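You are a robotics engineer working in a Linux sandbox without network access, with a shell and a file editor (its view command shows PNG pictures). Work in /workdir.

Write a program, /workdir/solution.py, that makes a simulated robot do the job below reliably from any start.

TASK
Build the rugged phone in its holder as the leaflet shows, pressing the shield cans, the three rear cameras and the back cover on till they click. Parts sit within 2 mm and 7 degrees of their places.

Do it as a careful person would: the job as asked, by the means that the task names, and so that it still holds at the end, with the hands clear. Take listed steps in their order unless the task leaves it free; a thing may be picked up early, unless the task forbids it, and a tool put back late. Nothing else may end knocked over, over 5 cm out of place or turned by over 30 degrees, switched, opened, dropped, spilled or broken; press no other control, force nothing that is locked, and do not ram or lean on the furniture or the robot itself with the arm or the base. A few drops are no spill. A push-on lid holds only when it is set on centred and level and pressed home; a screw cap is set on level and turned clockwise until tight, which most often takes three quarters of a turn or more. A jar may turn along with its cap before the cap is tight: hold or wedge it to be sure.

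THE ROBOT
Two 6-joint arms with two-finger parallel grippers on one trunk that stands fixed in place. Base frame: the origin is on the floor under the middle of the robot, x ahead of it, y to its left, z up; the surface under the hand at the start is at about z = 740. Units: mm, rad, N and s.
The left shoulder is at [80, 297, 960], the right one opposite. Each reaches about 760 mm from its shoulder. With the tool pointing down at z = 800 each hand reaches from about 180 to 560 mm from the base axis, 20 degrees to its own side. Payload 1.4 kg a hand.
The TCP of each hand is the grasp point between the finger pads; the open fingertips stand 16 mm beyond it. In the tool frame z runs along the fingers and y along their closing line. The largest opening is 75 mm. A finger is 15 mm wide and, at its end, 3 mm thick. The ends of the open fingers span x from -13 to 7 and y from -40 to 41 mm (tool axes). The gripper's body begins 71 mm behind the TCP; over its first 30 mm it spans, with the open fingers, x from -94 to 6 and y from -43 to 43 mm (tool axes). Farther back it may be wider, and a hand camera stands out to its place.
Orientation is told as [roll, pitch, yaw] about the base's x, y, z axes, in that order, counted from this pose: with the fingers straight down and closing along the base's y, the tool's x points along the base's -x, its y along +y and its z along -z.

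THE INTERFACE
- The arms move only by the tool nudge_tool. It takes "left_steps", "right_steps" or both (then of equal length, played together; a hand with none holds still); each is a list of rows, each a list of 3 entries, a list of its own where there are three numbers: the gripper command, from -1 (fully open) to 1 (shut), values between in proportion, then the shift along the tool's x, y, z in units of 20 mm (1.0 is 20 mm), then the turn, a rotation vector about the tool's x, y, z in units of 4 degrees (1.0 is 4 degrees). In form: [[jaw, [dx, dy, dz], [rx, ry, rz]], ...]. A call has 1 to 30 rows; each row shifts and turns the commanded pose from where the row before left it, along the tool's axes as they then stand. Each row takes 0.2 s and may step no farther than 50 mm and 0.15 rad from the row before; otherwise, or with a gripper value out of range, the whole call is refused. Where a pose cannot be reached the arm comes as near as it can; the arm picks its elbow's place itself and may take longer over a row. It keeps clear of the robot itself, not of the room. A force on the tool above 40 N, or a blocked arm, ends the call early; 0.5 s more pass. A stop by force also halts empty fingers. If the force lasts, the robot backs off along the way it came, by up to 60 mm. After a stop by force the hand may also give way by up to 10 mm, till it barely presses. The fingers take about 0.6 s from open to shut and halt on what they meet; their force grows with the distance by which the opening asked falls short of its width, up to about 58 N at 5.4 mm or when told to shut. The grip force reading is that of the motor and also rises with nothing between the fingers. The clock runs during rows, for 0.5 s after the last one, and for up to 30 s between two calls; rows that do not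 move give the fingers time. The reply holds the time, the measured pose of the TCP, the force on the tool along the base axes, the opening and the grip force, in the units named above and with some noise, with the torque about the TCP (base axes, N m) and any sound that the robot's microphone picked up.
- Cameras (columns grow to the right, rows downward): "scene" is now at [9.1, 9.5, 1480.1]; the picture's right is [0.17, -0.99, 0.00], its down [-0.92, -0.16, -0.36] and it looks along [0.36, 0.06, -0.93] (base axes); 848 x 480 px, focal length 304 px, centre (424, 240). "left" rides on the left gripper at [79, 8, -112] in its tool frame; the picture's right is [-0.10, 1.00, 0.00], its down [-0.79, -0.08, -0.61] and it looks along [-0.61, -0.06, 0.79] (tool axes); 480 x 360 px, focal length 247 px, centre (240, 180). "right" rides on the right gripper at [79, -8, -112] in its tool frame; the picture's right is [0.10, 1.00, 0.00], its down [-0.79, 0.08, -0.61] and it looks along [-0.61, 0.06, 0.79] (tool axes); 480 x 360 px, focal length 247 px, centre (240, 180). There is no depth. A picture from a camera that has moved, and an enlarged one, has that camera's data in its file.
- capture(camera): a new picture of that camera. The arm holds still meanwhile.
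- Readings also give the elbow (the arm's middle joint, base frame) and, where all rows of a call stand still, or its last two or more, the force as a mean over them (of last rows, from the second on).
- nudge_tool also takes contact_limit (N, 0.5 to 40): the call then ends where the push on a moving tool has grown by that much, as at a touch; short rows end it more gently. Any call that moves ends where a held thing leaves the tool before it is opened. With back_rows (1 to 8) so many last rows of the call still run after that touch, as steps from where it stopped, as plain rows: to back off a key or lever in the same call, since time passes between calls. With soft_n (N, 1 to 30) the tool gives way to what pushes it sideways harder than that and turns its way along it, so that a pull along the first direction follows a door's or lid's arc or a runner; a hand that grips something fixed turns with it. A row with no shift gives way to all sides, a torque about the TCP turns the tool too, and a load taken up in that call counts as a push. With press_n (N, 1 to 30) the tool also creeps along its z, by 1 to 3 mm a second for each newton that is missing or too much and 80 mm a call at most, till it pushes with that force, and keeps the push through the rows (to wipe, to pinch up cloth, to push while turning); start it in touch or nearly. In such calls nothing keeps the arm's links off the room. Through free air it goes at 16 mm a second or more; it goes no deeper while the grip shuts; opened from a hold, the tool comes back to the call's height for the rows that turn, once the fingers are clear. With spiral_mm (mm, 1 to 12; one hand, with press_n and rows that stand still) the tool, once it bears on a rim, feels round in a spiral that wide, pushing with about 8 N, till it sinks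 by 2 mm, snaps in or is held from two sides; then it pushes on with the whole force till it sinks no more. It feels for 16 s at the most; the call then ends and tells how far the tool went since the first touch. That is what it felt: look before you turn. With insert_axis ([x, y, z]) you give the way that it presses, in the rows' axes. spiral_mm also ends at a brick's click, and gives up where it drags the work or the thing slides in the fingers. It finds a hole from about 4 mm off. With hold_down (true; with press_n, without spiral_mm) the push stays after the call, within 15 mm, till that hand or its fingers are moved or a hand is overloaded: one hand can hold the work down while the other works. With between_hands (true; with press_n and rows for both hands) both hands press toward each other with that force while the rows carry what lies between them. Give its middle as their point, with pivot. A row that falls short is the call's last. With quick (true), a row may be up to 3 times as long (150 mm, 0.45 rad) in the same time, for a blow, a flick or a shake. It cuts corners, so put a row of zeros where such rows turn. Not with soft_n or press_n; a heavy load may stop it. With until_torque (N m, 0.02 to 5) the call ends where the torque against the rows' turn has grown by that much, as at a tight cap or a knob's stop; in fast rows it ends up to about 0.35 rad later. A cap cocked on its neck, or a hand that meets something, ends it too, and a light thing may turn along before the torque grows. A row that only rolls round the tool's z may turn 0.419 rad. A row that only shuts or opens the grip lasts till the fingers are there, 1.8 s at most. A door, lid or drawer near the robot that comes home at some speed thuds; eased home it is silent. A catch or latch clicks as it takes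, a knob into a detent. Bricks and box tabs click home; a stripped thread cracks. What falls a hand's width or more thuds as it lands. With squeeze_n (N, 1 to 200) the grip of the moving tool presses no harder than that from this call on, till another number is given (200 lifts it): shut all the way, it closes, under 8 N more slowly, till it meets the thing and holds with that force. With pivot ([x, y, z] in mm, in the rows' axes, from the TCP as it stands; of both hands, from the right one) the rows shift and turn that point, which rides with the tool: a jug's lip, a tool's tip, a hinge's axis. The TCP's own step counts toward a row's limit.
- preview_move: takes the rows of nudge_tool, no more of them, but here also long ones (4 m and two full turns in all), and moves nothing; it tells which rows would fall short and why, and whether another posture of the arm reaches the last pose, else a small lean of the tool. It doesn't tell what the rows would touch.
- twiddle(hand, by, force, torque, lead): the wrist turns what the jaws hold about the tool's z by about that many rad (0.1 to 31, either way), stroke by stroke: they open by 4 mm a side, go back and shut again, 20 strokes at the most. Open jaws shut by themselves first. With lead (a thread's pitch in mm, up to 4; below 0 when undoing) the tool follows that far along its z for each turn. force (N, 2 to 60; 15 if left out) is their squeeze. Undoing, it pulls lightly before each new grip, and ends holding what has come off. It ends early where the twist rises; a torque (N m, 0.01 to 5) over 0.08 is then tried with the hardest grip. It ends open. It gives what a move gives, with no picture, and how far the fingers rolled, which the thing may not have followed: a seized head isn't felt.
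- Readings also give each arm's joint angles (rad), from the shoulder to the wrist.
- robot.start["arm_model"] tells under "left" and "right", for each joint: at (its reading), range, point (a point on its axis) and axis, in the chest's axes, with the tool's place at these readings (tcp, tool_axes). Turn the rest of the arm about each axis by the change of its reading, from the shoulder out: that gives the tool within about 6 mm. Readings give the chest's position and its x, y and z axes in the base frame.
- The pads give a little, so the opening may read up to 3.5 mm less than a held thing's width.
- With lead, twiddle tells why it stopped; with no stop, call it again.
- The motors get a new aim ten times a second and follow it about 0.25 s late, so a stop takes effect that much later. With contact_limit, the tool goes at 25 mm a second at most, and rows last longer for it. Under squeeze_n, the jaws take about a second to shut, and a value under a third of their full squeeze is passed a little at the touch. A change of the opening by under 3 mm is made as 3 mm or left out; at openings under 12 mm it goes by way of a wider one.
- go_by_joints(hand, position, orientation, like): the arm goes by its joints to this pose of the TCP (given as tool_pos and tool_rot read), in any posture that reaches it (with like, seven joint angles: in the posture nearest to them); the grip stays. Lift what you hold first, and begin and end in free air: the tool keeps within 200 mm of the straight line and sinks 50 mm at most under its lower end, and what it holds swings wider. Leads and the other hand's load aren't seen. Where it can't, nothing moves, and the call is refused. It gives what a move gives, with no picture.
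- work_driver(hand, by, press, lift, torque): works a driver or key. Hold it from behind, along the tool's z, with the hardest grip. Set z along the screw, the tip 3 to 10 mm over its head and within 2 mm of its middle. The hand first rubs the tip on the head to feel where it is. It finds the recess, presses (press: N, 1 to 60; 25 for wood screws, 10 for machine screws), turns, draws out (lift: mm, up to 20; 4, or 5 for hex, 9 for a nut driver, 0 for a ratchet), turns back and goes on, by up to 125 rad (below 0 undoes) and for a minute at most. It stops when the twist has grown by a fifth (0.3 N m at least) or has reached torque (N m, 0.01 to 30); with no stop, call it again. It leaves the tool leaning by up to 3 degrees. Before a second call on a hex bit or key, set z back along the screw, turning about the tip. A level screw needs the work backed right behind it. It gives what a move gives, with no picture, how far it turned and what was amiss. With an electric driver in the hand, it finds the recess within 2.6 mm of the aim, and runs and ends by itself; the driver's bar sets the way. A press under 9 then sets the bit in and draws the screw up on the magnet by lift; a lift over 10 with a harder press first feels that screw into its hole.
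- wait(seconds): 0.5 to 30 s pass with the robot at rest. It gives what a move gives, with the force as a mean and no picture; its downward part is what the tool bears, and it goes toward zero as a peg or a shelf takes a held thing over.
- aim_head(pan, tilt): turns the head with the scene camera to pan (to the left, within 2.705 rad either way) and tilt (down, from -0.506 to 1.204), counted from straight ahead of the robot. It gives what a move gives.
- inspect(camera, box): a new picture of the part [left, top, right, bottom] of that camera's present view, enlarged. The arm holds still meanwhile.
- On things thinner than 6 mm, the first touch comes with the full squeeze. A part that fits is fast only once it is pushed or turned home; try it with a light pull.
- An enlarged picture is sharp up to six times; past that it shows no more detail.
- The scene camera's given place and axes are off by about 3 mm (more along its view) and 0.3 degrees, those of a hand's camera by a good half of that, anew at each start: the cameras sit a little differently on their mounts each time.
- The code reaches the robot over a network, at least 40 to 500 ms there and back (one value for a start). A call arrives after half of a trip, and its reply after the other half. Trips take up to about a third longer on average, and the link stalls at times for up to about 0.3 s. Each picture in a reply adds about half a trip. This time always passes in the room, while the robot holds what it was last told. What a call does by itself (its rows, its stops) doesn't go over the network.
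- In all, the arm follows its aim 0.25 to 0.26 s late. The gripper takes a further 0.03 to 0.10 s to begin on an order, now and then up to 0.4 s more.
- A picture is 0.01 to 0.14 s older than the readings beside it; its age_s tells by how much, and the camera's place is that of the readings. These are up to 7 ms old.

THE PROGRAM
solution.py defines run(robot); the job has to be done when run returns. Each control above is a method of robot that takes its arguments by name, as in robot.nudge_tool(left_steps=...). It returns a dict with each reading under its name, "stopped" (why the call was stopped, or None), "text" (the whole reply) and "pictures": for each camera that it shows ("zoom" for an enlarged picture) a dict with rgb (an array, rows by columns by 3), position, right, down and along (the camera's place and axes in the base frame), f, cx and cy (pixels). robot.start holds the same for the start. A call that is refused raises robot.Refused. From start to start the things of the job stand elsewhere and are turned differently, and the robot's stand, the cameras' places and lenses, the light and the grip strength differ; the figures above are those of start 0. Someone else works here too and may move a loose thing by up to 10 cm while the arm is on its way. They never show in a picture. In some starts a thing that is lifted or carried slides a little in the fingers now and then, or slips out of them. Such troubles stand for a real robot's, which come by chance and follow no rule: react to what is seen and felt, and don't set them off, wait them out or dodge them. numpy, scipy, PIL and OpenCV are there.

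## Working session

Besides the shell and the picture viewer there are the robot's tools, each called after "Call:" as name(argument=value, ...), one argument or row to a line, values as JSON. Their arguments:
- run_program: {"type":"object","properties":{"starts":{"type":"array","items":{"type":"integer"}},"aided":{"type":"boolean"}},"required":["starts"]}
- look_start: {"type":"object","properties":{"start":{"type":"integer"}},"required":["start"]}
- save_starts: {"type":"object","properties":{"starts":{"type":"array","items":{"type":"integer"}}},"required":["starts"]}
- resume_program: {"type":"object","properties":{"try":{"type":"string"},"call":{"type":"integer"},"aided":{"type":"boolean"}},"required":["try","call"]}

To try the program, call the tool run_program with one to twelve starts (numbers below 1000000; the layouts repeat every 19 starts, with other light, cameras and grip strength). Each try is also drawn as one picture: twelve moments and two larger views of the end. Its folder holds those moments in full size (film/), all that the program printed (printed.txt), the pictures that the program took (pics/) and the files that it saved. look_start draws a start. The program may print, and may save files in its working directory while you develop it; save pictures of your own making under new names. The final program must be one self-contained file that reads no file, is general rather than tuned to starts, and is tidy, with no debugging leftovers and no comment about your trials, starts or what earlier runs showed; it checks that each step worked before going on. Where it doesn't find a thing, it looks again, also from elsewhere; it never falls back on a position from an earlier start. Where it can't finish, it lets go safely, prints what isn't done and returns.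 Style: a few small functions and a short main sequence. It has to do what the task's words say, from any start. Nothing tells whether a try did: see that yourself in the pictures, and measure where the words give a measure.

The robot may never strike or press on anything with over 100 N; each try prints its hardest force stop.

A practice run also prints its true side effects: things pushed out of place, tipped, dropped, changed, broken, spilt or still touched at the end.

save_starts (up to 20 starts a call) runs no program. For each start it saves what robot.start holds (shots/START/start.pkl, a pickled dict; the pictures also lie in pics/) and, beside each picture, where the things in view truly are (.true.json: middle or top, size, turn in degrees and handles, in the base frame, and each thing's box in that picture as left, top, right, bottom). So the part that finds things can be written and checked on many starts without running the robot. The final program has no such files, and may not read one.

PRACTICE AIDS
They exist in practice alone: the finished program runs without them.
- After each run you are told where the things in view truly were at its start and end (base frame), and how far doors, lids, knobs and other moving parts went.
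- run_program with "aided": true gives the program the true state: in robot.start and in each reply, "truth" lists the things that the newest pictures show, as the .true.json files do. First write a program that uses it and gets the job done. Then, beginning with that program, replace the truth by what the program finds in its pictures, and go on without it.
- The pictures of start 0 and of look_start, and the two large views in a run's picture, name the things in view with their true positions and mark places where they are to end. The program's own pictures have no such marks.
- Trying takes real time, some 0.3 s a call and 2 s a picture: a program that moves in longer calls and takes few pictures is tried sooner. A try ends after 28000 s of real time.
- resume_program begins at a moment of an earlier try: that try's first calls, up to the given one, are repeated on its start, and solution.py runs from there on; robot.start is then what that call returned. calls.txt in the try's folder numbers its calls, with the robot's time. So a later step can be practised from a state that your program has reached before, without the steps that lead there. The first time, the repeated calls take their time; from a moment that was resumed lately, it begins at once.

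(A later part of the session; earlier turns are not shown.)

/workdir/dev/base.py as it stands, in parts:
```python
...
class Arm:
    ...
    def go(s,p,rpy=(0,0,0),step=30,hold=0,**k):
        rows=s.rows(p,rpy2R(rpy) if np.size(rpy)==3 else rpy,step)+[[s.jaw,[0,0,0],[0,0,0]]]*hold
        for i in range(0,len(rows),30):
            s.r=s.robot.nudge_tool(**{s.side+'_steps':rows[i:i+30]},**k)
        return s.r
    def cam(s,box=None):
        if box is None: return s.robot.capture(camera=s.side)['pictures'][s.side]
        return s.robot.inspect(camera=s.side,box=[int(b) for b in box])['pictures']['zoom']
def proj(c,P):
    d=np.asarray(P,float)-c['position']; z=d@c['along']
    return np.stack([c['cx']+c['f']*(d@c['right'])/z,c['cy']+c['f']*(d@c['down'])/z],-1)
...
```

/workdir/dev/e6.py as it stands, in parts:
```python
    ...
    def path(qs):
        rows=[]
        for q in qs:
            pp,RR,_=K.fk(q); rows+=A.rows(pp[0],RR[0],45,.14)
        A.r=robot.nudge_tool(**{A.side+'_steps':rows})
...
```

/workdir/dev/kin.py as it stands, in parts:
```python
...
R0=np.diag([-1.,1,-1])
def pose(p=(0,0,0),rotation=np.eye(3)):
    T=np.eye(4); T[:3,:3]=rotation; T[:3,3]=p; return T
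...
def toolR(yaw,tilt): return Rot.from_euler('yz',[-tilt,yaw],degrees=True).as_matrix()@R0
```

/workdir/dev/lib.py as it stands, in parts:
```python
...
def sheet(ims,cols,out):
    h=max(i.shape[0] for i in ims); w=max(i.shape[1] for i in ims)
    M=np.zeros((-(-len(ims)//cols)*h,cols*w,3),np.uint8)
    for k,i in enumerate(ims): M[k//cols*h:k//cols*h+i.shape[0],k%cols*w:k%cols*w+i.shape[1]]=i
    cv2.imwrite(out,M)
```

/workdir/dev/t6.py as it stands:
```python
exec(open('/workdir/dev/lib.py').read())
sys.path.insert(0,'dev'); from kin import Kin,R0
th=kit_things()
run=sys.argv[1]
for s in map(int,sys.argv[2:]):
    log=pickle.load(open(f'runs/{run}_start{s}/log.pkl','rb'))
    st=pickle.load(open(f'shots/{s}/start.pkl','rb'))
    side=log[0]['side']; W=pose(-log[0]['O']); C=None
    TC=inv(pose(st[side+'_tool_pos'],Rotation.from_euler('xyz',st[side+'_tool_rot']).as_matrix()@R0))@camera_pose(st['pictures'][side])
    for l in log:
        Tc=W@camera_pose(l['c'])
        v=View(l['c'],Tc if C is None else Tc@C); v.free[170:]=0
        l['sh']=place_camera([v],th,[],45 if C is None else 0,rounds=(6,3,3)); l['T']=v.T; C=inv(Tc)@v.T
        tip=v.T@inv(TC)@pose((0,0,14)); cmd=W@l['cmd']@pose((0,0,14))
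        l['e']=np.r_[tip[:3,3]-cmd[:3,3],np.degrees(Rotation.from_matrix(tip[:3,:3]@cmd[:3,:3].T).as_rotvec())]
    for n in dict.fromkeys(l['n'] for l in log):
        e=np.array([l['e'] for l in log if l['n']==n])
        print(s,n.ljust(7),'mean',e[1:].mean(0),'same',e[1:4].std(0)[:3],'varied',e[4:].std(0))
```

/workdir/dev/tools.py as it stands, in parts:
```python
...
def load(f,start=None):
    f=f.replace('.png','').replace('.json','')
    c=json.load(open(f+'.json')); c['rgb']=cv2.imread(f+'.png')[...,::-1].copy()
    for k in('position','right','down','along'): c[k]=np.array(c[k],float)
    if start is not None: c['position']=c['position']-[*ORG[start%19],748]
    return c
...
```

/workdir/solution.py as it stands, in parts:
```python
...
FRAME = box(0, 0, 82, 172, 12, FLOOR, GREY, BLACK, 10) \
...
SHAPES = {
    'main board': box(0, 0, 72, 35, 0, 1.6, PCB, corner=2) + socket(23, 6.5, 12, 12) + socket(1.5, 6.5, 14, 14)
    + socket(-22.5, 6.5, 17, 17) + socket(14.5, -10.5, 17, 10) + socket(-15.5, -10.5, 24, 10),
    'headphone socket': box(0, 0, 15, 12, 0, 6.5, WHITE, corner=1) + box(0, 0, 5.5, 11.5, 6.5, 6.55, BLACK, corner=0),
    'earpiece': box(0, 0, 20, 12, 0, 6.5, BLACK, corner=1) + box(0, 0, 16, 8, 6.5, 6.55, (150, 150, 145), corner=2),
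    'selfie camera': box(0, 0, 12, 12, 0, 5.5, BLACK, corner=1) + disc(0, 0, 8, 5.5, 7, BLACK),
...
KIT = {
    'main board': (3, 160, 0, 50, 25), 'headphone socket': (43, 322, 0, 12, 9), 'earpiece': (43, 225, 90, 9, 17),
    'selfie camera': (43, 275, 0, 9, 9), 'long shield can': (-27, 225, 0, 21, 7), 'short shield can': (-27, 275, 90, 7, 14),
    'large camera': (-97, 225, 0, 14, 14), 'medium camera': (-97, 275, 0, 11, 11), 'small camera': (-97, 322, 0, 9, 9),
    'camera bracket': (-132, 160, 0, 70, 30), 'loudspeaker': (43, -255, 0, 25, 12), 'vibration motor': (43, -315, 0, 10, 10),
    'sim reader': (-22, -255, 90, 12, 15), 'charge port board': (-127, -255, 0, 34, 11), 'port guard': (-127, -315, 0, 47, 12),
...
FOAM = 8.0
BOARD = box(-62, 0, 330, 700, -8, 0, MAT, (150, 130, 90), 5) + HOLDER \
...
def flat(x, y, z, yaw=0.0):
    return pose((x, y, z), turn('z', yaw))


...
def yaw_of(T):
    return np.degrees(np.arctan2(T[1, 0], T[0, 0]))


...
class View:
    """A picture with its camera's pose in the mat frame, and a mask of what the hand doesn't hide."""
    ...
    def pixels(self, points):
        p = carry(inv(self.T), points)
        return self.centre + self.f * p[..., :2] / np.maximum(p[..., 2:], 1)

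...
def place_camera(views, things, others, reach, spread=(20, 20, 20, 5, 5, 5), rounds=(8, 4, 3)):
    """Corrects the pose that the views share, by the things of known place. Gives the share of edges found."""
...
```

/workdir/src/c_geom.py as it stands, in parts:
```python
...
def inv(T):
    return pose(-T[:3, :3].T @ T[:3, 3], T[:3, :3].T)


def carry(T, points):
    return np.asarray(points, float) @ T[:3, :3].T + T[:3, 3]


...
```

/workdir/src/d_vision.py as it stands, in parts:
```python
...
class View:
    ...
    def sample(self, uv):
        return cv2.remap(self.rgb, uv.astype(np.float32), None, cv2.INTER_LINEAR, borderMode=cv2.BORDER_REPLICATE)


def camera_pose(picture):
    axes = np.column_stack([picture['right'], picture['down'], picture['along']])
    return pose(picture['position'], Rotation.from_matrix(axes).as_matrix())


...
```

```bash
cd /workdir; cat >> dev/t6.py <<'E'
    for l in log[28:56]:
        r=l['r0']; Tr=pose(r[side+'_tool_pos'],Rotation.from_euler('xyz',r[side+'_tool_rot']).as_matrix()@R0)
        Tc=camera_pose(l['c'])@inv(TC)
        er=(Tr@pose((0,0,14))-l['cmd']@pose((0,0,14)))[:3,3]; ec=(Tc@pose((0,0,14))-l['cmd']@pose((0,0,14)))[:3,3]
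        print(l['n'],l['d'].round(1),'read',er.round(1),'cap',ec.round(1),'true',l['e'][:3].round(1),((np.array(r[side+'_joint angles'])[[0,1,3,4,5,6]]-l['q'])*1000).round())
E
python3 dev/t6.py 012 10
```

```text
10 vert    mean [ 2.91 -1.77  5.1  -0.36 -0.49  3.35] same [0.49 0.25 0.05] varied [1.06 0.69 1.57 0.14 0.23 0.01]
10 pat1    mean [-3.07 -4.41  4.22 -0.23 -0.16  3.  ] same [1.18 0.46 0.4 ] varied [0.81 0.99 0.69 0.12 0.13 0.13]
10 pat3    mean [-3.73 -3.92  2.35 -0.22  0.14  3.03] same [0.59 0.09 0.24] varied [0.63 0.65 0.62 0.11 0.12 0.15]
10 pat8    mean [-3.1  -4.64  1.78 -0.22  0.14  2.91] same [0.62 0.31 0.72] varied [0.75 0.66 0.42 0.09 0.18 0.15]
10 ease    mean [-1.64 -5.39  1.83 -0.17  0.01  2.77] same [1.03 0.91 0.61] varied [0.64 0.62 0.31 0.16 0.17 0.1 ]
10 dither  mean [ 2.96 -2.49 -2.25  0.28 -0.34  2.67] same [0.68 0.72 0.62] varied [0.79 0.66 0.98 0.13 0.14 0.13]
pat3 [-0.  0.  0.] read [-4.7 -1.3  3.8] cap [-4.7 -1.3  3.4] true [-4.5 -3.4  2.6] [  4. -15.  12.   9.  -8.   7.]
pat3 [ 0. -0.  0.] read [-4.3 -1.7  3.3] cap [-4.3 -1.7  3. ] true [-4.1 -3.8  2. ] [  4. -13.  12.   3.  -6.   5.]
pat3 [ 0.  0. -0.] read [-3.  -1.3  3.4] cap [-3.  -1.5  2.9] true [-2.9 -3.7  2.4] [  3. -10.   3.   9.  -8.   1.]
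pat3 [0. 0. 0.] read [-4.4 -1.7  2.7] cap [-4.3 -1.8  2.5] true [-4.2 -3.9  1.8] [  3. -12.  10.   5. -10.   5.]
pat3 [-1.1  1.4  1.2] read [-5.  -1.2  3.8] cap [-4.8 -1.4  3.4] true [-4.9 -3.6  2.8] [  5. -14.  10.  10. -10.   3.]
pat3 [ 1.  -0.1 -0.8] read [-3.9 -0.5  3.7] cap [-4.2 -0.3  3.3] true [-3.9 -2.5  2.7] [  2. -13.   7.  11.  -6.   2.]
pat3 [ 0.9  1.3 -0.7] read [-4.7 -2.   4.4] cap [-4.3 -2.4  4. ] true [-4.4 -4.6  3.4] [  5. -19.  12.   4. -10.  -0.]
pat3 [ 0.1 -0.2  1.3] read [-3.5 -2.3  4.3] cap [-3.7 -2.6  4. ] true [-3.6 -4.8  3.4] [  4. -12.   3.  12. -10.   5.]
pat3 [-1.4  0.7  0.3] read [-3.5 -2.2  3.3] cap [-3.4 -2.5  3.4] true [-3.3 -4.7  2.7] [  4.  -9.   3.  10. -11.   0.]
pat3 [-1.4  0.7 -1.5] read [-3.2 -1.6  2.6] cap [-3.3 -2.   2.5] true [-3.1 -4.   1.8] [ 4. -7.  2. 11. -6.  7.]
pat3 [0.8 0.  1.3] read [-4.3 -1.6  3.2] cap [-4.4 -1.8  2.9] true [-4.2 -3.9  2.2] [  5. -13.   9.   6.  -8.   1.]
pat3 [-1.3  1.  -1.3] read [-3.1 -1.6  2.8] cap [-2.9 -1.9  2.4] true [-2.7 -3.8  1.6] [ 5. -8.  3.  8. -6.  2.]
pat3 [-0.5 -0.2  1.4] read [-4.  -1.8  3. ] cap [-4.  -2.1  2.6] true [-3.9 -4.1  2.1] [  3.  -9.   2.  12. -11.   4.]
pat3 [ 0.2 -0.7 -0.8] read [-3.5 -1.3  2.8] cap [-3.7 -1.5  2.5] true [-3.5 -3.6  1.8] [ 3. -9.  6.  7. -7.  2.]
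pat8 [ 0. -0. -0.] read [-4.1 -2.6  2.3] cap [-4.1 -2.6  2.1] true [-4.1 -4.8  1.2] [ 6. -6.  2. 12. -8.  5.]
pat8 [-0.  0.  0.] read [-4.3 -1.3  2.2] cap [-4.2 -1.5  1.9] true [-4.2 -3.6  1.1] [  1.  -8.   5.   9. -13.   1.]
pat8 [ 0.  0. -0.] read [-4.2 -1.8  2.1] cap [-4.1 -1.9  1.8] true [-4.1 -4.2  1. ] [  4.  -5.   0.  14. -10.   0.]
pat8 [-0.  0.  0.] read [-3.  -2.2  3.9] cap [-2.8 -2.1  3.3] true [-2.8 -4.3  2.6] [  3. -13.  10.   2. -10.  -2.]
pat8 [ 1.4 -0.4  0.2] read [-3.5 -2.4  2.7] cap [-3.6 -2.6  2.7] true [-3.4 -4.7  1.9] [  5. -11.   9.   2.  -8.   6.]
pat8 [ 0.3  1.  -1.1] read [-3.8 -1.7  2.6] cap [-4.  -2.   2.4] true [-3.8 -4.   1.7] [  4.  -7.   2.  13. -10.   3.]
pat8 [-0.3  1.2 -1.4] read [-3.3 -1.9  2.8] cap [-3.6 -2.2  2.6] true [-3.3 -4.2  1.9] [  3.  -5.  -0.  13. -10.   2.]
pat8 [ 1.  -0.3  1. ] read [-3.5 -1.9  2.6] cap [-3.6 -2.   2. ] true [-3.5 -4.2  1.4] [  5. -10.   8.   4.  -8.   1.]
pat8 [-1.5 -0.4 -1.3] read [-1.9 -2.6  2.7] cap [-1.9 -2.7  2.1] true [-1.7 -4.7  1.5] [ 4. -8.  1.  2. -7.  3.]
pat8 [ 0.5 -0.7  0.6] read [-2.5 -3.2  3. ] cap [-1.8 -3.2  3.3] true [-1.8 -4.9  2.1] [  3.  -3.  -6.  14. -11.   0.]
pat8 [ 1.3 -1.1  1.1] read [-3.  -3.8  3.2] cap [-2.9 -3.7  3.1] true [-2.9 -6.1  2.3] [ 7. -5. -5. 14. -8.  1.]
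pat8 [-1.3 -0.4 -0.2] read [-3.8 -2.3  2.6] cap [-3.6 -2.1  2.5] true [-3.6 -4.3  1.5] [ 6. -9.  4. 10. -7.  3.]
pat8 [-0.   1.4  0.8] read [-3.1 -2.9  2.4] cap [-3.1 -3.3  2.1] true [-3.1 -5.5  1.3] [ 7. -2. -6. 13. -8. -1.]
pat8 [-0.6 -0.7  1.1] read [-2.1 -3.2  3.6] cap [-2.1 -3.5  3.4] true [-2.  -5.5  2.7] [  6. -10.   1.   7.  -9.   1.]
```

```bash
cd /workdir; cat > dev/t7.py <<'E'
exec(open('/workdir/dev/lib.py').read())
sys.path.insert(0,'dev'); from kin import Kin,R0
ims=[]
for s in (10,3):
    log=[l for l in pickle.load(open(f'dev/fr{s}.pkl','rb')) if l['n']=='touch']
    st=pickle.load(open(f'shots/{s}/start.pkl','rb')); side=log[0]['side']; W=pose(-log[0]['O'])
    TC=inv(pose(st[side+'_tool_pos'],Rotation.from_euler('xyz',st[side+'_tool_rot']).as_matrix()@R0))@camera_pose(st['pictures'][side])
    A=[];b=[]
    for l in log:
        T=l['T']@inv(TC); r=l['r0']; Tr=W@camera_pose(l['c'])@inv(TC)
        if l['zc'] in(25,15,0,-5) and s==10 or l['zc']==-5: print(l['tilt'],l['roll'],l['zc'],round(l['sh'],2),'true',carry(T,[0,0,16]),'read',carry(Tr,[0,0,16]),T[2,:3],r[side+'_force'],r[side+'_width'])
        if l['zc']==-5 and s==10: ims.append(cv2.resize(l['c']['rgb'][90:210,160:320,::-1],None,fx=3,fy=3,interpolation=cv2.INTER_CUBIC))
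sheet(ims,4,'v/a.png')
E
python3 dev/t7.py
```

```text
0 0 25 0.7 true [21.68 -9.4  28.32] read [19.77 -9.72 29.7 ] [-0.02  0.01 -1.  ] [0.6, 0.8, 0.9] 18.8
0 0 15 0.65 true [21.7  -9.2  19.01] read [19.78 -9.81 20.52] [-0.02  0.01 -1.  ] [0.0, 1.0, 0.4] 18.8
0 0 0 0.65 true [21.86 -9.33 17.32] read [19.98 -9.99 17.95] [-0.02  0.01 -1.  ] [1.7, -0.6, 7.5] 18.6
0 0 -5 0.64 true [21.86 -9.35 17.31] read [ 19.91 -10.19  17.82] [-0.02  0.01 -1.  ] [1.8, -0.5, 9.6] 18.6
-15 0 25 0.68 true [ 17.57 -12.88  28.24] read [ 16.15 -11.11  30.68] [ 0.22  0.03 -0.97] [-1.3, 0.7, 1.6] 18.8
-15 0 15 0.67 true [ 17.8  -12.79  17.87] read [ 16.45 -11.07  20.87] [ 0.22  0.03 -0.97] [-1.5, 1.5, 0.0] 18.8
-15 0 0 0.66 true [ 18.05 -12.92  16.6 ] read [ 17.24 -11.74  18.11] [ 0.23  0.02 -0.97] [0.2, 1.0, 5.1] 18.8
-15 0 -5 0.7 true [ 18.04 -12.97  16.48] read [ 17.42 -12.04  18.01] [ 0.23  0.02 -0.97] [1.8, -0.7, 6.0] 18.8
10 0 25 0.68 true [ 19.35 -11.79  30.59] read [ 17.87 -11.59  31.36] [-0.2  -0.01 -0.98] [-0.7, 0.7, 1.1] 18.8
10 0 15 0.68 true [ 18.96 -12.31  19.73] read [ 17.23 -11.72  20.62] [-0.19 -0.01 -0.98] [0.5, 0.2, 0.6] 18.8
10 0 0 0.65 true [ 19.24 -11.6   16.31] read [ 17.89 -11.85  16.57] [-0.19 -0.02 -0.98] [-1.4, 1.1, 7.8] 18.8
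10 0 -5 0.65 true [ 19.25 -11.58  16.28] read [ 17.68 -11.89  16.56] [-0.19 -0.02 -0.98] [-1.6, 1.4, 8.7] 18.8
20 0 25 0.7 true [ 18.77 -13.11  28.92] read [ 17.4  -12.25  29.24] [-0.36 -0.02 -0.93] [0.1, 1.4, 0.8] 18.8
20 0 15 0.67 true [ 19.37 -13.51  19.94] read [ 17.98 -13.16  20.01] [-0.36 -0.02 -0.93] [0.3, 0.7, 1.4] 18.8
20 0 0 0.62 true [ 19.14 -12.85  18.15] read [ 18.14 -12.48  17.49] [-0.36 -0.02 -0.93] [-1.3, -0.7, 8.7] 18.8
20 0 -5 0.6 true [ 19.17 -12.88  18.12] read [ 18.14 -12.69  17.11] [-0.36 -0.02 -0.93] [-2.4, 0.8, 11.7] 18.8
30 0 25 0.65 true [ 18.43 -12.53  28.7 ] read [ 16.79 -11.47  28.57] [-0.52 -0.03 -0.85] [-0.3, 0.1, 0.8] 18.8
30 0 15 0.62 true [ 18.55 -12.85  19.41] read [ 17.39 -12.09  19.18] [-0.51 -0.03 -0.86] [-0.5, 0.4, 2.5] 18.8
30 0 0 0.63 true [ 20.46 -13.4   19.2 ] read [ 19.79 -11.68  18.6 ] [-0.52 -0.03 -0.85] [-2.7, 2.3, 10.3] 18.8
30 0 -5 0.62 true [ 20.54 -13.63  19.02] read [ 20.01 -11.55  18.04] [-0.53 -0.02 -0.85] [-5.1, 2.8, 14.2] 19.0
40 0 25 0.64 true [ 18.26 -12.5   27.72] read [ 17.18 -12.    27.27] [-0.66 -0.04 -0.75] [0.8, 1.0, 0.3] 18.8
40 0 15 0.59 true [ 20.65 -14.88  20.86] read [ 19.18 -12.95  20.62] [-0.67 -0.04 -0.75] [-0.4, -0.6, 3.2] 18.8
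40 0 0 0.56 true [ 28.92 -17.89  20.45] read [ 28.   -15.4   19.66] [-0.69 -0.05 -0.72] [-3.8, 1.9, 8.4] 18.8
40 0 -5 0.53 true [ 31.67 -18.43  20.33] read [ 31.32 -16.6   19.53] [-0.7  -0.05 -0.72] [-5.3, 2.2, 11.0] 18.8
5 12 25 0.66 true [ 19.59 -12.86  28.77] read [ 19.12 -11.59  29.81] [-0.1  -0.2  -0.97] [0.4, -0.1, 1.1] 18.8
5 12 15 0.65 true [ 19.69 -12.83  18.42] read [ 19.19 -11.61  19.49] [-0.1  -0.21 -0.97] [-0.2, -0.8, 1.6] 18.8
5 12 0 0.66 true [ 19.72 -12.83  18.15] read [ 18.88 -12.06  18.5 ] [-0.1  -0.21 -0.97] [-2.4, 2.7, 9.4] 18.8
5 12 -5 0.66 true [ 19.75 -12.81  18.14] read [ 18.51 -12.73  18.26] [-0.09 -0.22 -0.97] [-1.9, 2.2, 11.0] 18.8
5 -12 25 0.67 true [ 20.7  -11.94  27.08] read [ 19.14 -11.94  27.99] [-0.13  0.19 -0.97] [0.6, 0.6, 0.1] 18.8
5 -12 15 0.65 true [ 20.82 -11.99  19.36] read [ 19.31 -12.23  20.13] [-0.13  0.19 -0.97] [-0.9, -0.4, 1.2] 18.8
5 -12 0 0.65 true [ 20.15 -11.82  18.37] read [ 18.86 -12.09  18.14] [-0.12  0.19 -0.97] [-1.7, 0.7, 7.0] 18.6
5 -12 -5 0.64 true [ 20.19 -11.92  18.28] read [ 18.93 -11.73  18.2 ] [-0.13  0.19 -0.97] [-0.9, 0.9, 8.6] 18.6
0 0 -5 0.68 true [18.26 -9.4  16.28] read [16.68 -7.6  17.34] [-0.02 -0.03 -1.  ] [1.6, 0.0, 6.4] 19.1
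-15 0 -5 0.68 true [ 18.7  -11.71  16.89] read [ 16.8  -10.53  18.11] [ 0.16 -0.03 -0.99] [-4.8, -2.7, 5.6] 19.1
10 0 -5 0.69 true [ 18.37 -12.14  17.97] read [ 17.65 -10.09  18.08] [-0.27 -0.03 -0.96] [-4.9, -3.7, 8.4] 19.1
20 0 -5 0.62 true [ 20.06 -11.6   19.15] read [19.42 -9.16 19.14] [-0.45 -0.03 -0.89] [-4.4, -3.6, 10.5] 19.1
30 0 -5 0.63 true [26.39 -8.14 20.06] read [25.39 -4.65 19.71] [-0.62 -0.01 -0.78] [-4.9, -1.6, 10.0] 19.1
40 0 -5 0.56 true [29.42 -2.33 20.29] read [29.91  1.23 20.58] [-0.75  0.01 -0.66] [-4.9, -2.2, 7.9] 19.1
5 12 -5 0.7 true [21.96 -9.69 19.38] read [20.22 -8.67 19.61] [-0.21 -0.24 -0.95] [-3.1, 0.3, 7.6] 19.1
5 -12 -5 0.67 true [ 21.22 -12.64  19.16] read [20.94 -9.85 20.31] [-0.21  0.18 -0.96] [-2.9, -3.3, 10.1] 19.2
```

View /workdir/v/a.png

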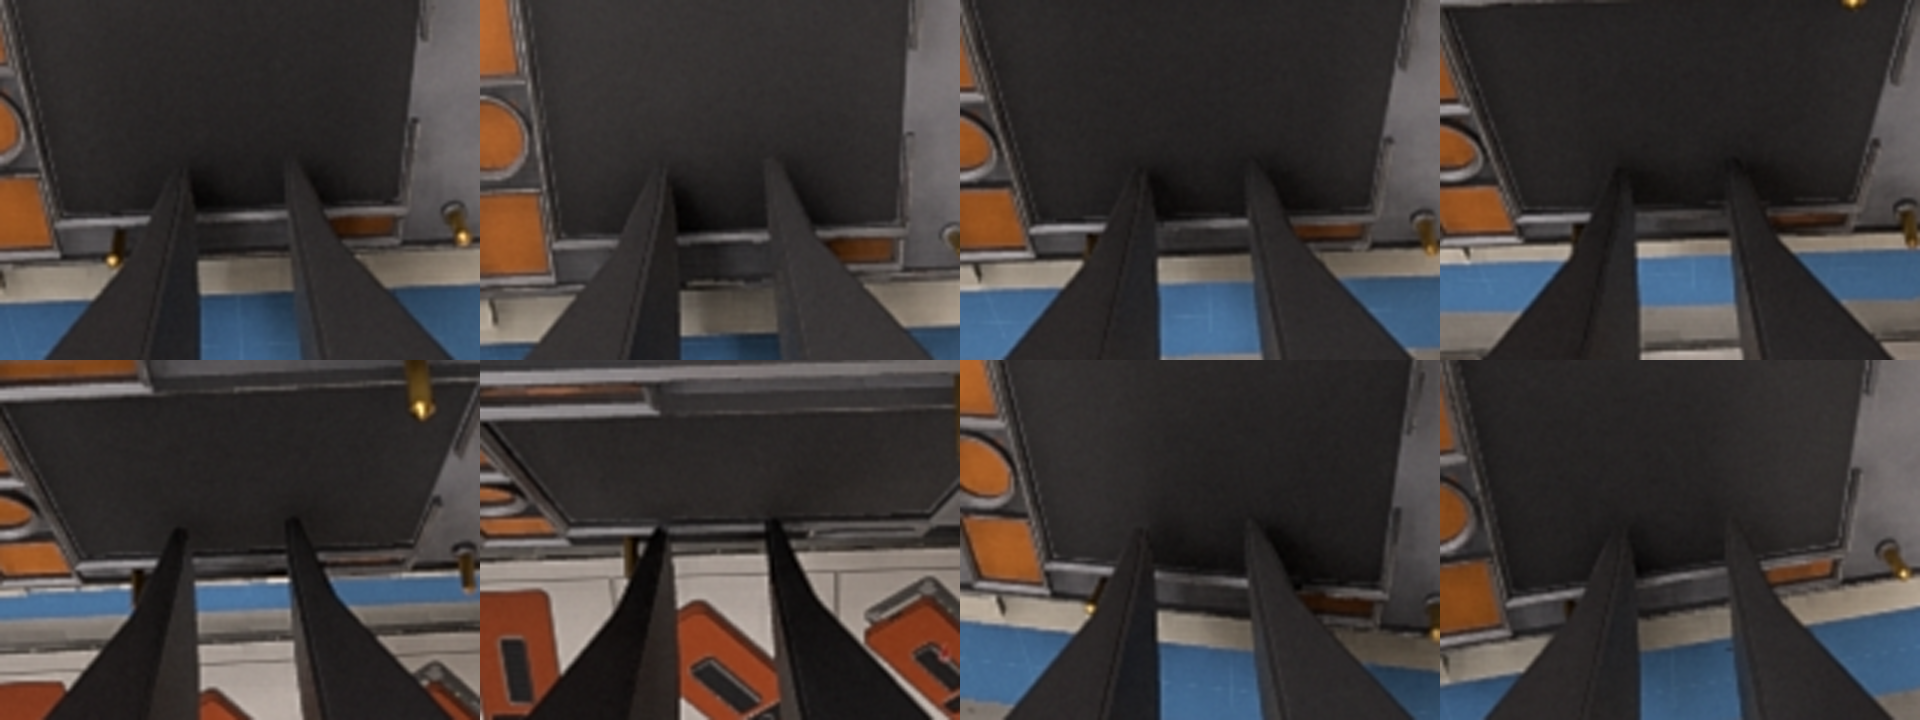

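```bash
cd /workdir; cat > dev/e7.py <<'E'
def kit_things(skip=()):
    return [(BOARD,np.eye(4)),(FRAME,np.eye(4))]+[(SHAPES[n],flat(k[0],k[1],FOAM,k[2])) for n,k in KIT.items() if n in SHAPES and n not in skip and n!='camera bracket']
def run(robot):
    t={x['name']:x for x in robot.start['truth']}
    O=np.array([410,86,748.]); br=np.array([209,226,751.])-O
    W=pose(-O); th=kit_things()
    L=Arm(robot,'left'); R=Arm(robot,'right')
    log=[]
    L.go([380,120,900],toolR(-30,0))
    Rt=toolR(60,40); R.go(np.array([265,-79,920])-Rt@[79,-8,-112],Rt,hold=2)
    for jaw in (1,):
        L.jaw=jaw; L.go(L.p,L.R,hold=5)
        c=R.cam(); u=proj(c,L.p)
        log.append(dict(n='finger',c=c,zs=[R.cam([u[0]-h,u[1]-h*.75-d,u[0]+h,u[1]+h*.75-d]) for h,d in ((40,0),(100,40))],r=L.r))
    R.go([200,-300,1000]); L.jaw=-1
    C=None
    for yaw,tilt in [(0,-15),(0,20),(-90,0),(60,-5)]:
      for n,x,y,pts in [('top',0,55,[(26,73,17),(0,73,17),(-25,73,17),(31,36,20),(-31,36,20),(32,13,17)]),('bot',0,-50,[(26,-56,17),(0,-56,17),(-20,-56,17),(17,-72,20),(-12,-72,20),(-32,-34,17)]),('board',3,160,[(26,160,10),(3,160,10),(-20,160,10)]),('bracket',*br[:2],[br]),('cover',-142,30,[(-142,55,10),(-142,0,10)]),('cover',-142,-30,[(-142,-55,10)])]:
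        if n=='bot' and yaw==60: continue
        Rt=toolR(yaw,tilt); p=O+[x,y,60]+Rt[:,0]*(-20)
        if p[0]<300 and abs(yaw)<70: Rt=toolR(180 if yaw==0 and tilt>0 else -120 if yaw==0 else 100,0); p=O+[x,y,60]+Rt[:,0]*(-20)
        if abs(yaw_of(pose(p,Rt@R0)))>170: Rt=toolR(-150,10); p=O+[x,y,60]+Rt[:,0]*(-20)
        try: L.go(p,Rt,hold=2)
        except robot.Refused as e: print(e); continue
        c=L.cam(); Tc=W@camera_pose(c); v=View(c,Tc if C is None else Tc@C); v.free[175:]=0
        sh=place_camera([v],th,[],45,rounds=(10,6,4,3))
        if sh>.6: C=inv(Tc)@v.T
        zs=[]
        for P in pts:
            u=v.pixels(np.array(P,float)); h=90 if n in('bracket','cover') else 40
            u=np.clip(u,[h,h*.75],[480-h,360-h*.75]); zs.append(L.cam([u[0]-h,u[1]-h*.75,u[0]+h,u[1]+h*.75]))
        log.append(dict(n=n,side='left',r={k:x for k,x in L.r.items() if k not in('pictures','truth')},c=c,zs=zs,T=v.T,sh=sh,O=O))
        print(n,round(sh,2),L.r['stopped'],end='|')
    pickle.dump(log,open('log.pkl','wb'))
E
cat src/[a-d]_*.py dev/base.py dev/kin.py dev/e7.py > solution.py
```

```text
(no output)
```

Call:
run_program(
  starts=[10],
  aided=true,
)

```text
start 10: the program ran to its end; ended at 118 s after 123 calls; force stops 0; side effects: none; picture: runs/013_start10/film.png
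truly, at the start (base frame, mm): earpiece middle [453.0, 311.0, 759.0], turned 0.0 degrees; selfie camera middle [453.0, 361.0, 759.0], turned -90.0 degrees; headphone socket middle [453.0, 408.0, 759.0], turned -90.0 degrees; vibration motor middle [453.0, -229.0, 759.0], turned -90.0 degrees; sim reader middle [388.0, -169.0, 759.0], turned 0.0 degrees; antenna strip middle [398.0, -229.0, 759.0], turned -90.0 degrees; antenna strip middle [353.0, -229.0, 759.0], turned -90.0 degrees; main board middle [413.0, 246.0, 758.0], turned -90.0 degrees; camera bracket middle [209.0, 226.0, 751.0], turned -126.0 degrees; charge port board middle [283.0, -169.0, 758.0], turned -90.0 degrees; port guard middle [283.0, -229.0, 759.0], turned -90.0 degrees; flat battery middle [423.0, -82.0, 760.0], turned -90.0 degrees; charging coil middle [288.0, -84.0, 758.0], turned -90.0 degrees; long shield can middle [383.0, 311.0, 758.0], turned -90.0 degrees; short shield can middle [383.0, 361.0, 758.0], turned 0.0 degrees; large camera middle [313.0, 311.0, 760.0], turned -90.0 degrees
truly, at the end (base frame, mm): earpiece middle [453.0, 311.0, 759.0], turned 0.0 degrees; loudspeaker middle [453.0, -169.0, 759.0], turned -90.0 degrees; vibration motor middle [453.0, -229.0, 759.0], turned -90.0 degrees; sim reader middle [388.0, -169.0, 759.0], turned 0.0 degrees; antenna strip middle [398.0, -229.0, 759.0], turned -90.0 degrees; antenna strip middle [353.0, -229.0, 759.0], turned -90.0 degrees; main board middle [413.0, 246.0, 758.0], turned -90.0 degrees; camera bracket middle [209.0, 226.0, 751.0], turned -126.0 degrees; charge port board middle [283.0, -169.0, 758.0], turned -90.0 degrees; port guard middle [283.0, -229.0, 759.0], turned -90.0 degrees; flat battery middle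 [423.0, -82.0, 760.0], turned -90.0 degrees; charging coil middle [288.0, -84.0, 758.0], turned -90.0 degrees; long shield can middle [383.0, 311.0, 758.0], turned -90.0 degrees; short shield can middle [383.0, 361.0, 758.0], turned 0.0 degrees; large camera middle [313.0, 311.0, 760.0], turned -90.0 degrees; rugged back cover middle [268.0, 86.0, 760.0], turned -90.0 degrees
top 0.78 None|bot 0.75 None|board 0.71 None|bracket 0.65 None|cover 0.7 None|cover 0.65 None|top 0.85 None|bot 0.87 None|board 0.81 None|bracket 0.69 None|cover 0.69 None|cover 0.7 None|top 0.69 None|bot 0.74 None|board 0.69 None|bracket 0.65 None|cover 0.67 None|cover 0.67 None|top 0.78 None|board 0.84 None|bracket 0.79 None|cover 0.77 None|cover 0.78 None|
```

```bash
cd /workdir; cat > dev/t2.py <<'E'
exec(open('/workdir/dev/lib.py').read())
log=pickle.load(open('runs/013_start10/log.pkl','rb'))
g=lambda z: cv2.resize(z['rgb'][...,::-1],None,fx=1.33,fy=1.33,interpolation=cv2.INTER_CUBIC)
l=log[0]
sheet([g(l['c'])]+[g(z) for z in l['zs']]+[g(log[1]['zs'][1]),g(log[7]['zs'][1]),g(log[7]['zs'][3])],3,'v/a.png')
E
python3 dev/t2.py
```

```text
(no output)
```

View /workdir/v/a.png

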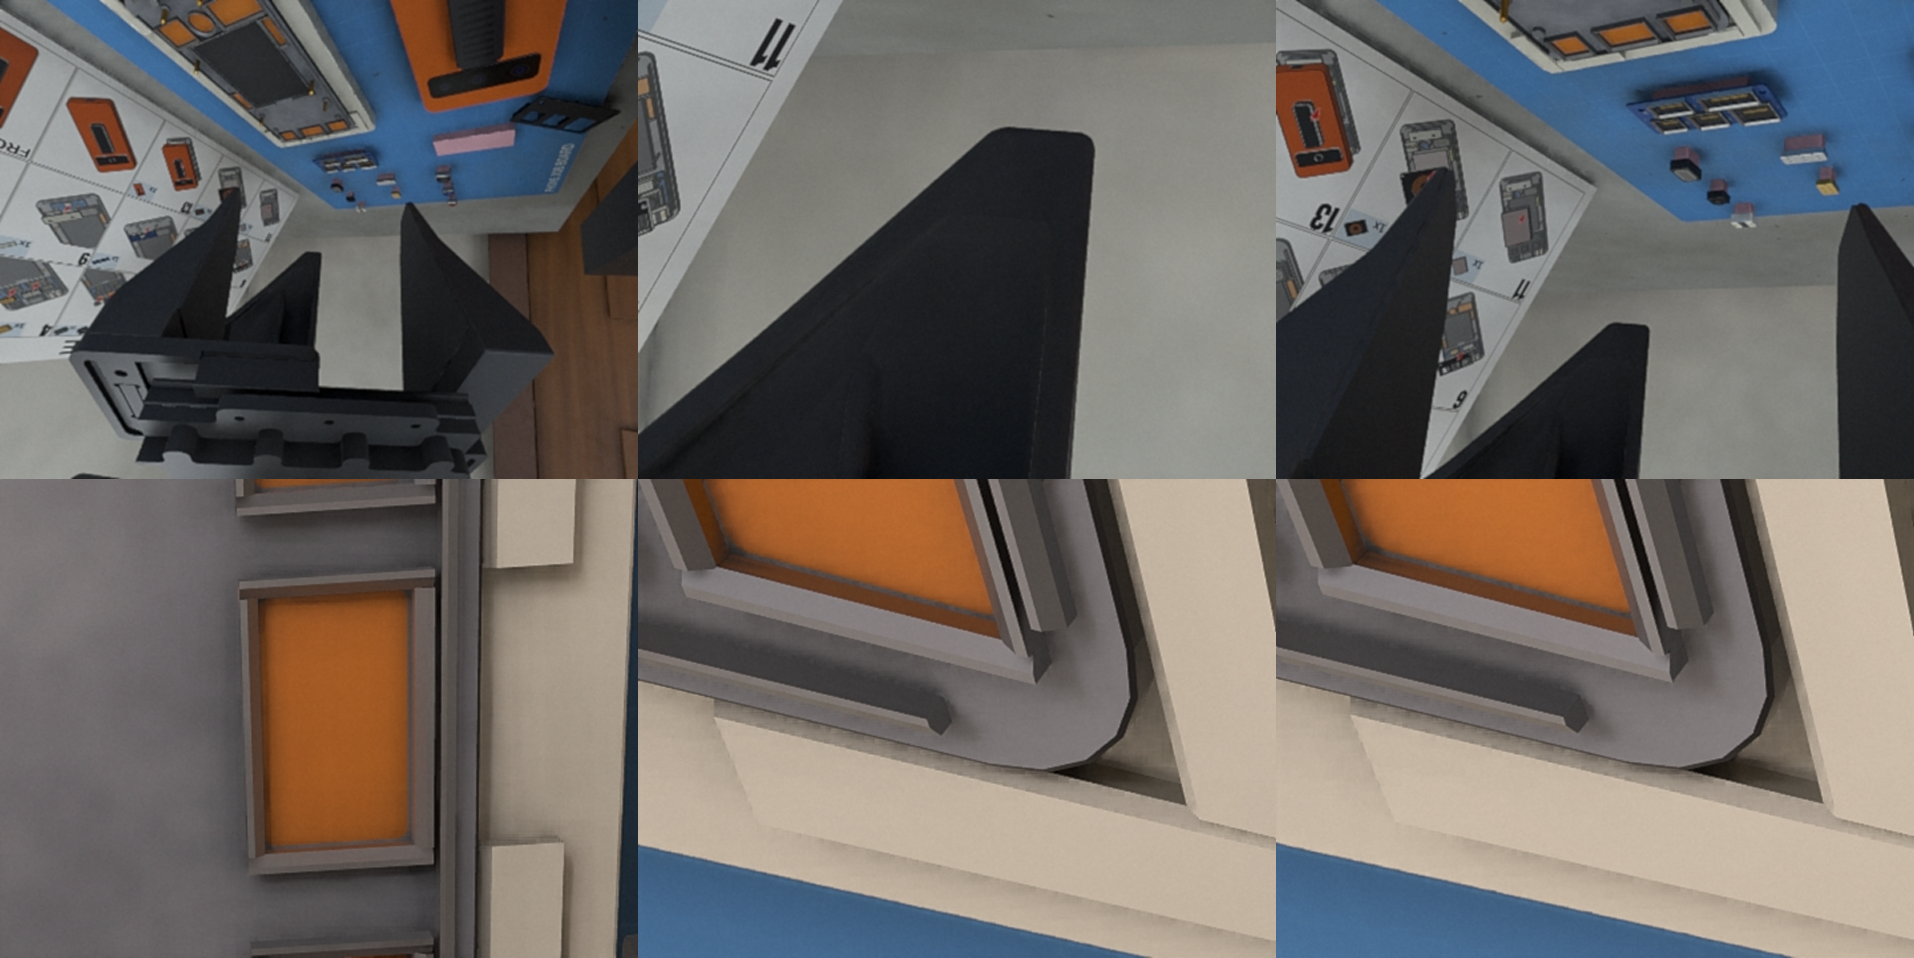

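```bash
cd /workdir; cat > dev/t2.py <<'E'
exec(open('/workdir/dev/lib.py').read())
log=pickle.load(open('runs/013_start10/log.pkl','rb'))
g=lambda z: z['rgb'][...,::-1]
ims=[g(l['zs'][0]) for l in log if l['n']=='board']+[np.clip(g(l['zs'][0])*1.8,0,255).astype(np.uint8) for l in log if l['n']=='bracket']
cv=[l for l in log if l['n']=='cover']
ims+=[g(cv[0]['zs'][0]),g(cv[2]['c']),g(cv[4]['c']),g(cv[6]['c'])]
sheet(ims,4,'v/a.png')
E
python3 dev/t2.py
```

```text
(no output)
```

View /workdir/v/a.png

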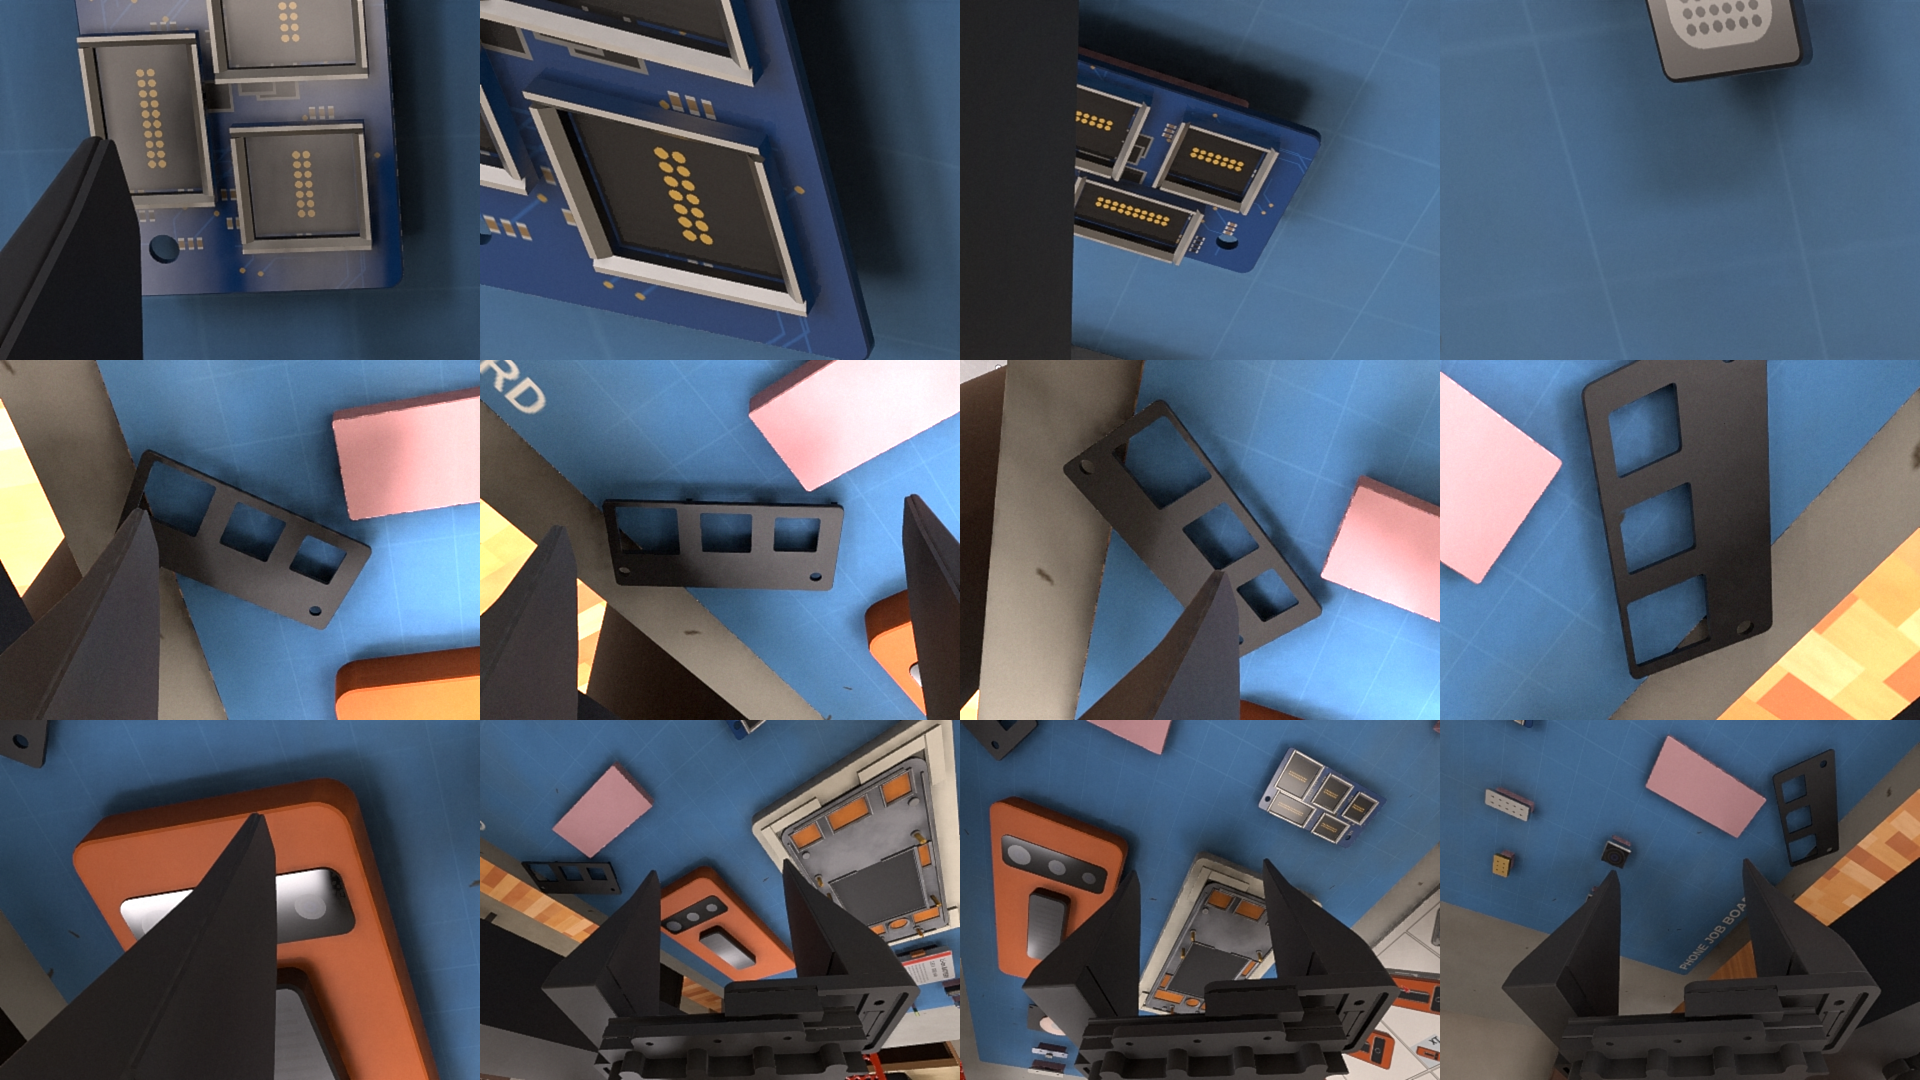

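```bash
cd /workdir; cat >> dev/lib.py <<'E'
def rectify(v,T,x0,x1,y0,y1,s=8,grid=5,gain=1.):
    # picture right = +x, up = +y in the frame T
    xs=np.arange(x0,x1,1/s)+.5/s; ys=np.arange(y1,y0,-1/s)-.5/s
    P=np.stack(np.broadcast_arrays(xs[None,:],ys[:,None],0.),-1)
    im=np.clip(v.sample(v.pixels(carry(T,P)))*gain,0,255).astype(np.uint8)[...,::-1].copy()
    for x in range(int(np.ceil(x0/grid))*grid,int(x1)+1,grid):
        for y in range(int(np.ceil(y0/grid))*grid,int(y1)+1,grid):
            cv2.circle(im,(int((x-x0)*s),int((y1-y)*s)),1,(0,255,0) if x%10 or y%10 else (0,0,255),-1)
        if x%10==0: cv2.putText(im,str(x),(int((x-x0)*s)-8,12),0,0.4,(0,255,255),1)
    for y in range(int(np.ceil(y0/10))*10,int(y1)+1,10): cv2.putText(im,str(y),(0,int((y1-y)*s)+4),0,0.4,(0,255,255),1)
    return im
E
cat > dev/t2.py <<'E'
exec(open('/workdir/dev/lib.py').read())
log=pickle.load(open('runs/013_start10/log.pkl','rb'))
br=[l for l in log if l['n']=='bracket']; cv=[l for l in log if l['n']=='cover']
T=flat(209-410,226-86,6,-36)
ims=[rectify(View(l['zs'][0],l['T']),T,-42,42,-24,24,7.5,gain=2) for l in br[:3]]
sheet(ims,3,'v/l0.png')
ims=[rectify(View(cv[4]['c'],cv[4]['T']),flat(-142,0,z),-50,50,-95,95,3.8,gain=1.6) for z in (16,24)]
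G=pickle.load(open('dev/groups.pkl','rb'))
for k,s in enumerate((14,2,18,16)):
    t=[x for x in json.load(open(f'shots/{s}/pics/000_scene.true.json')) if 'cover' in x['name'] or 'bracket' in x['name']] if 0 else None
ims+=[rectify(View(cv[i]['zs'][j],cv[i]['T']),flat(-142,0,16),-50,50,-95,95,3.8,gain=1.3) for i,j in ((1,0),(2,0),(3,0))]
sheet(ims,5,'v/l1.png')
a,b=cv2.imread('v/l0.png'),cv2.imread('v/l1.png'); cv2.imwrite('v/a.png',np.vstack([a[:,:1890],b[:,:1890]]))
E
python3 dev/t2.py
```

```text
(no output)
```

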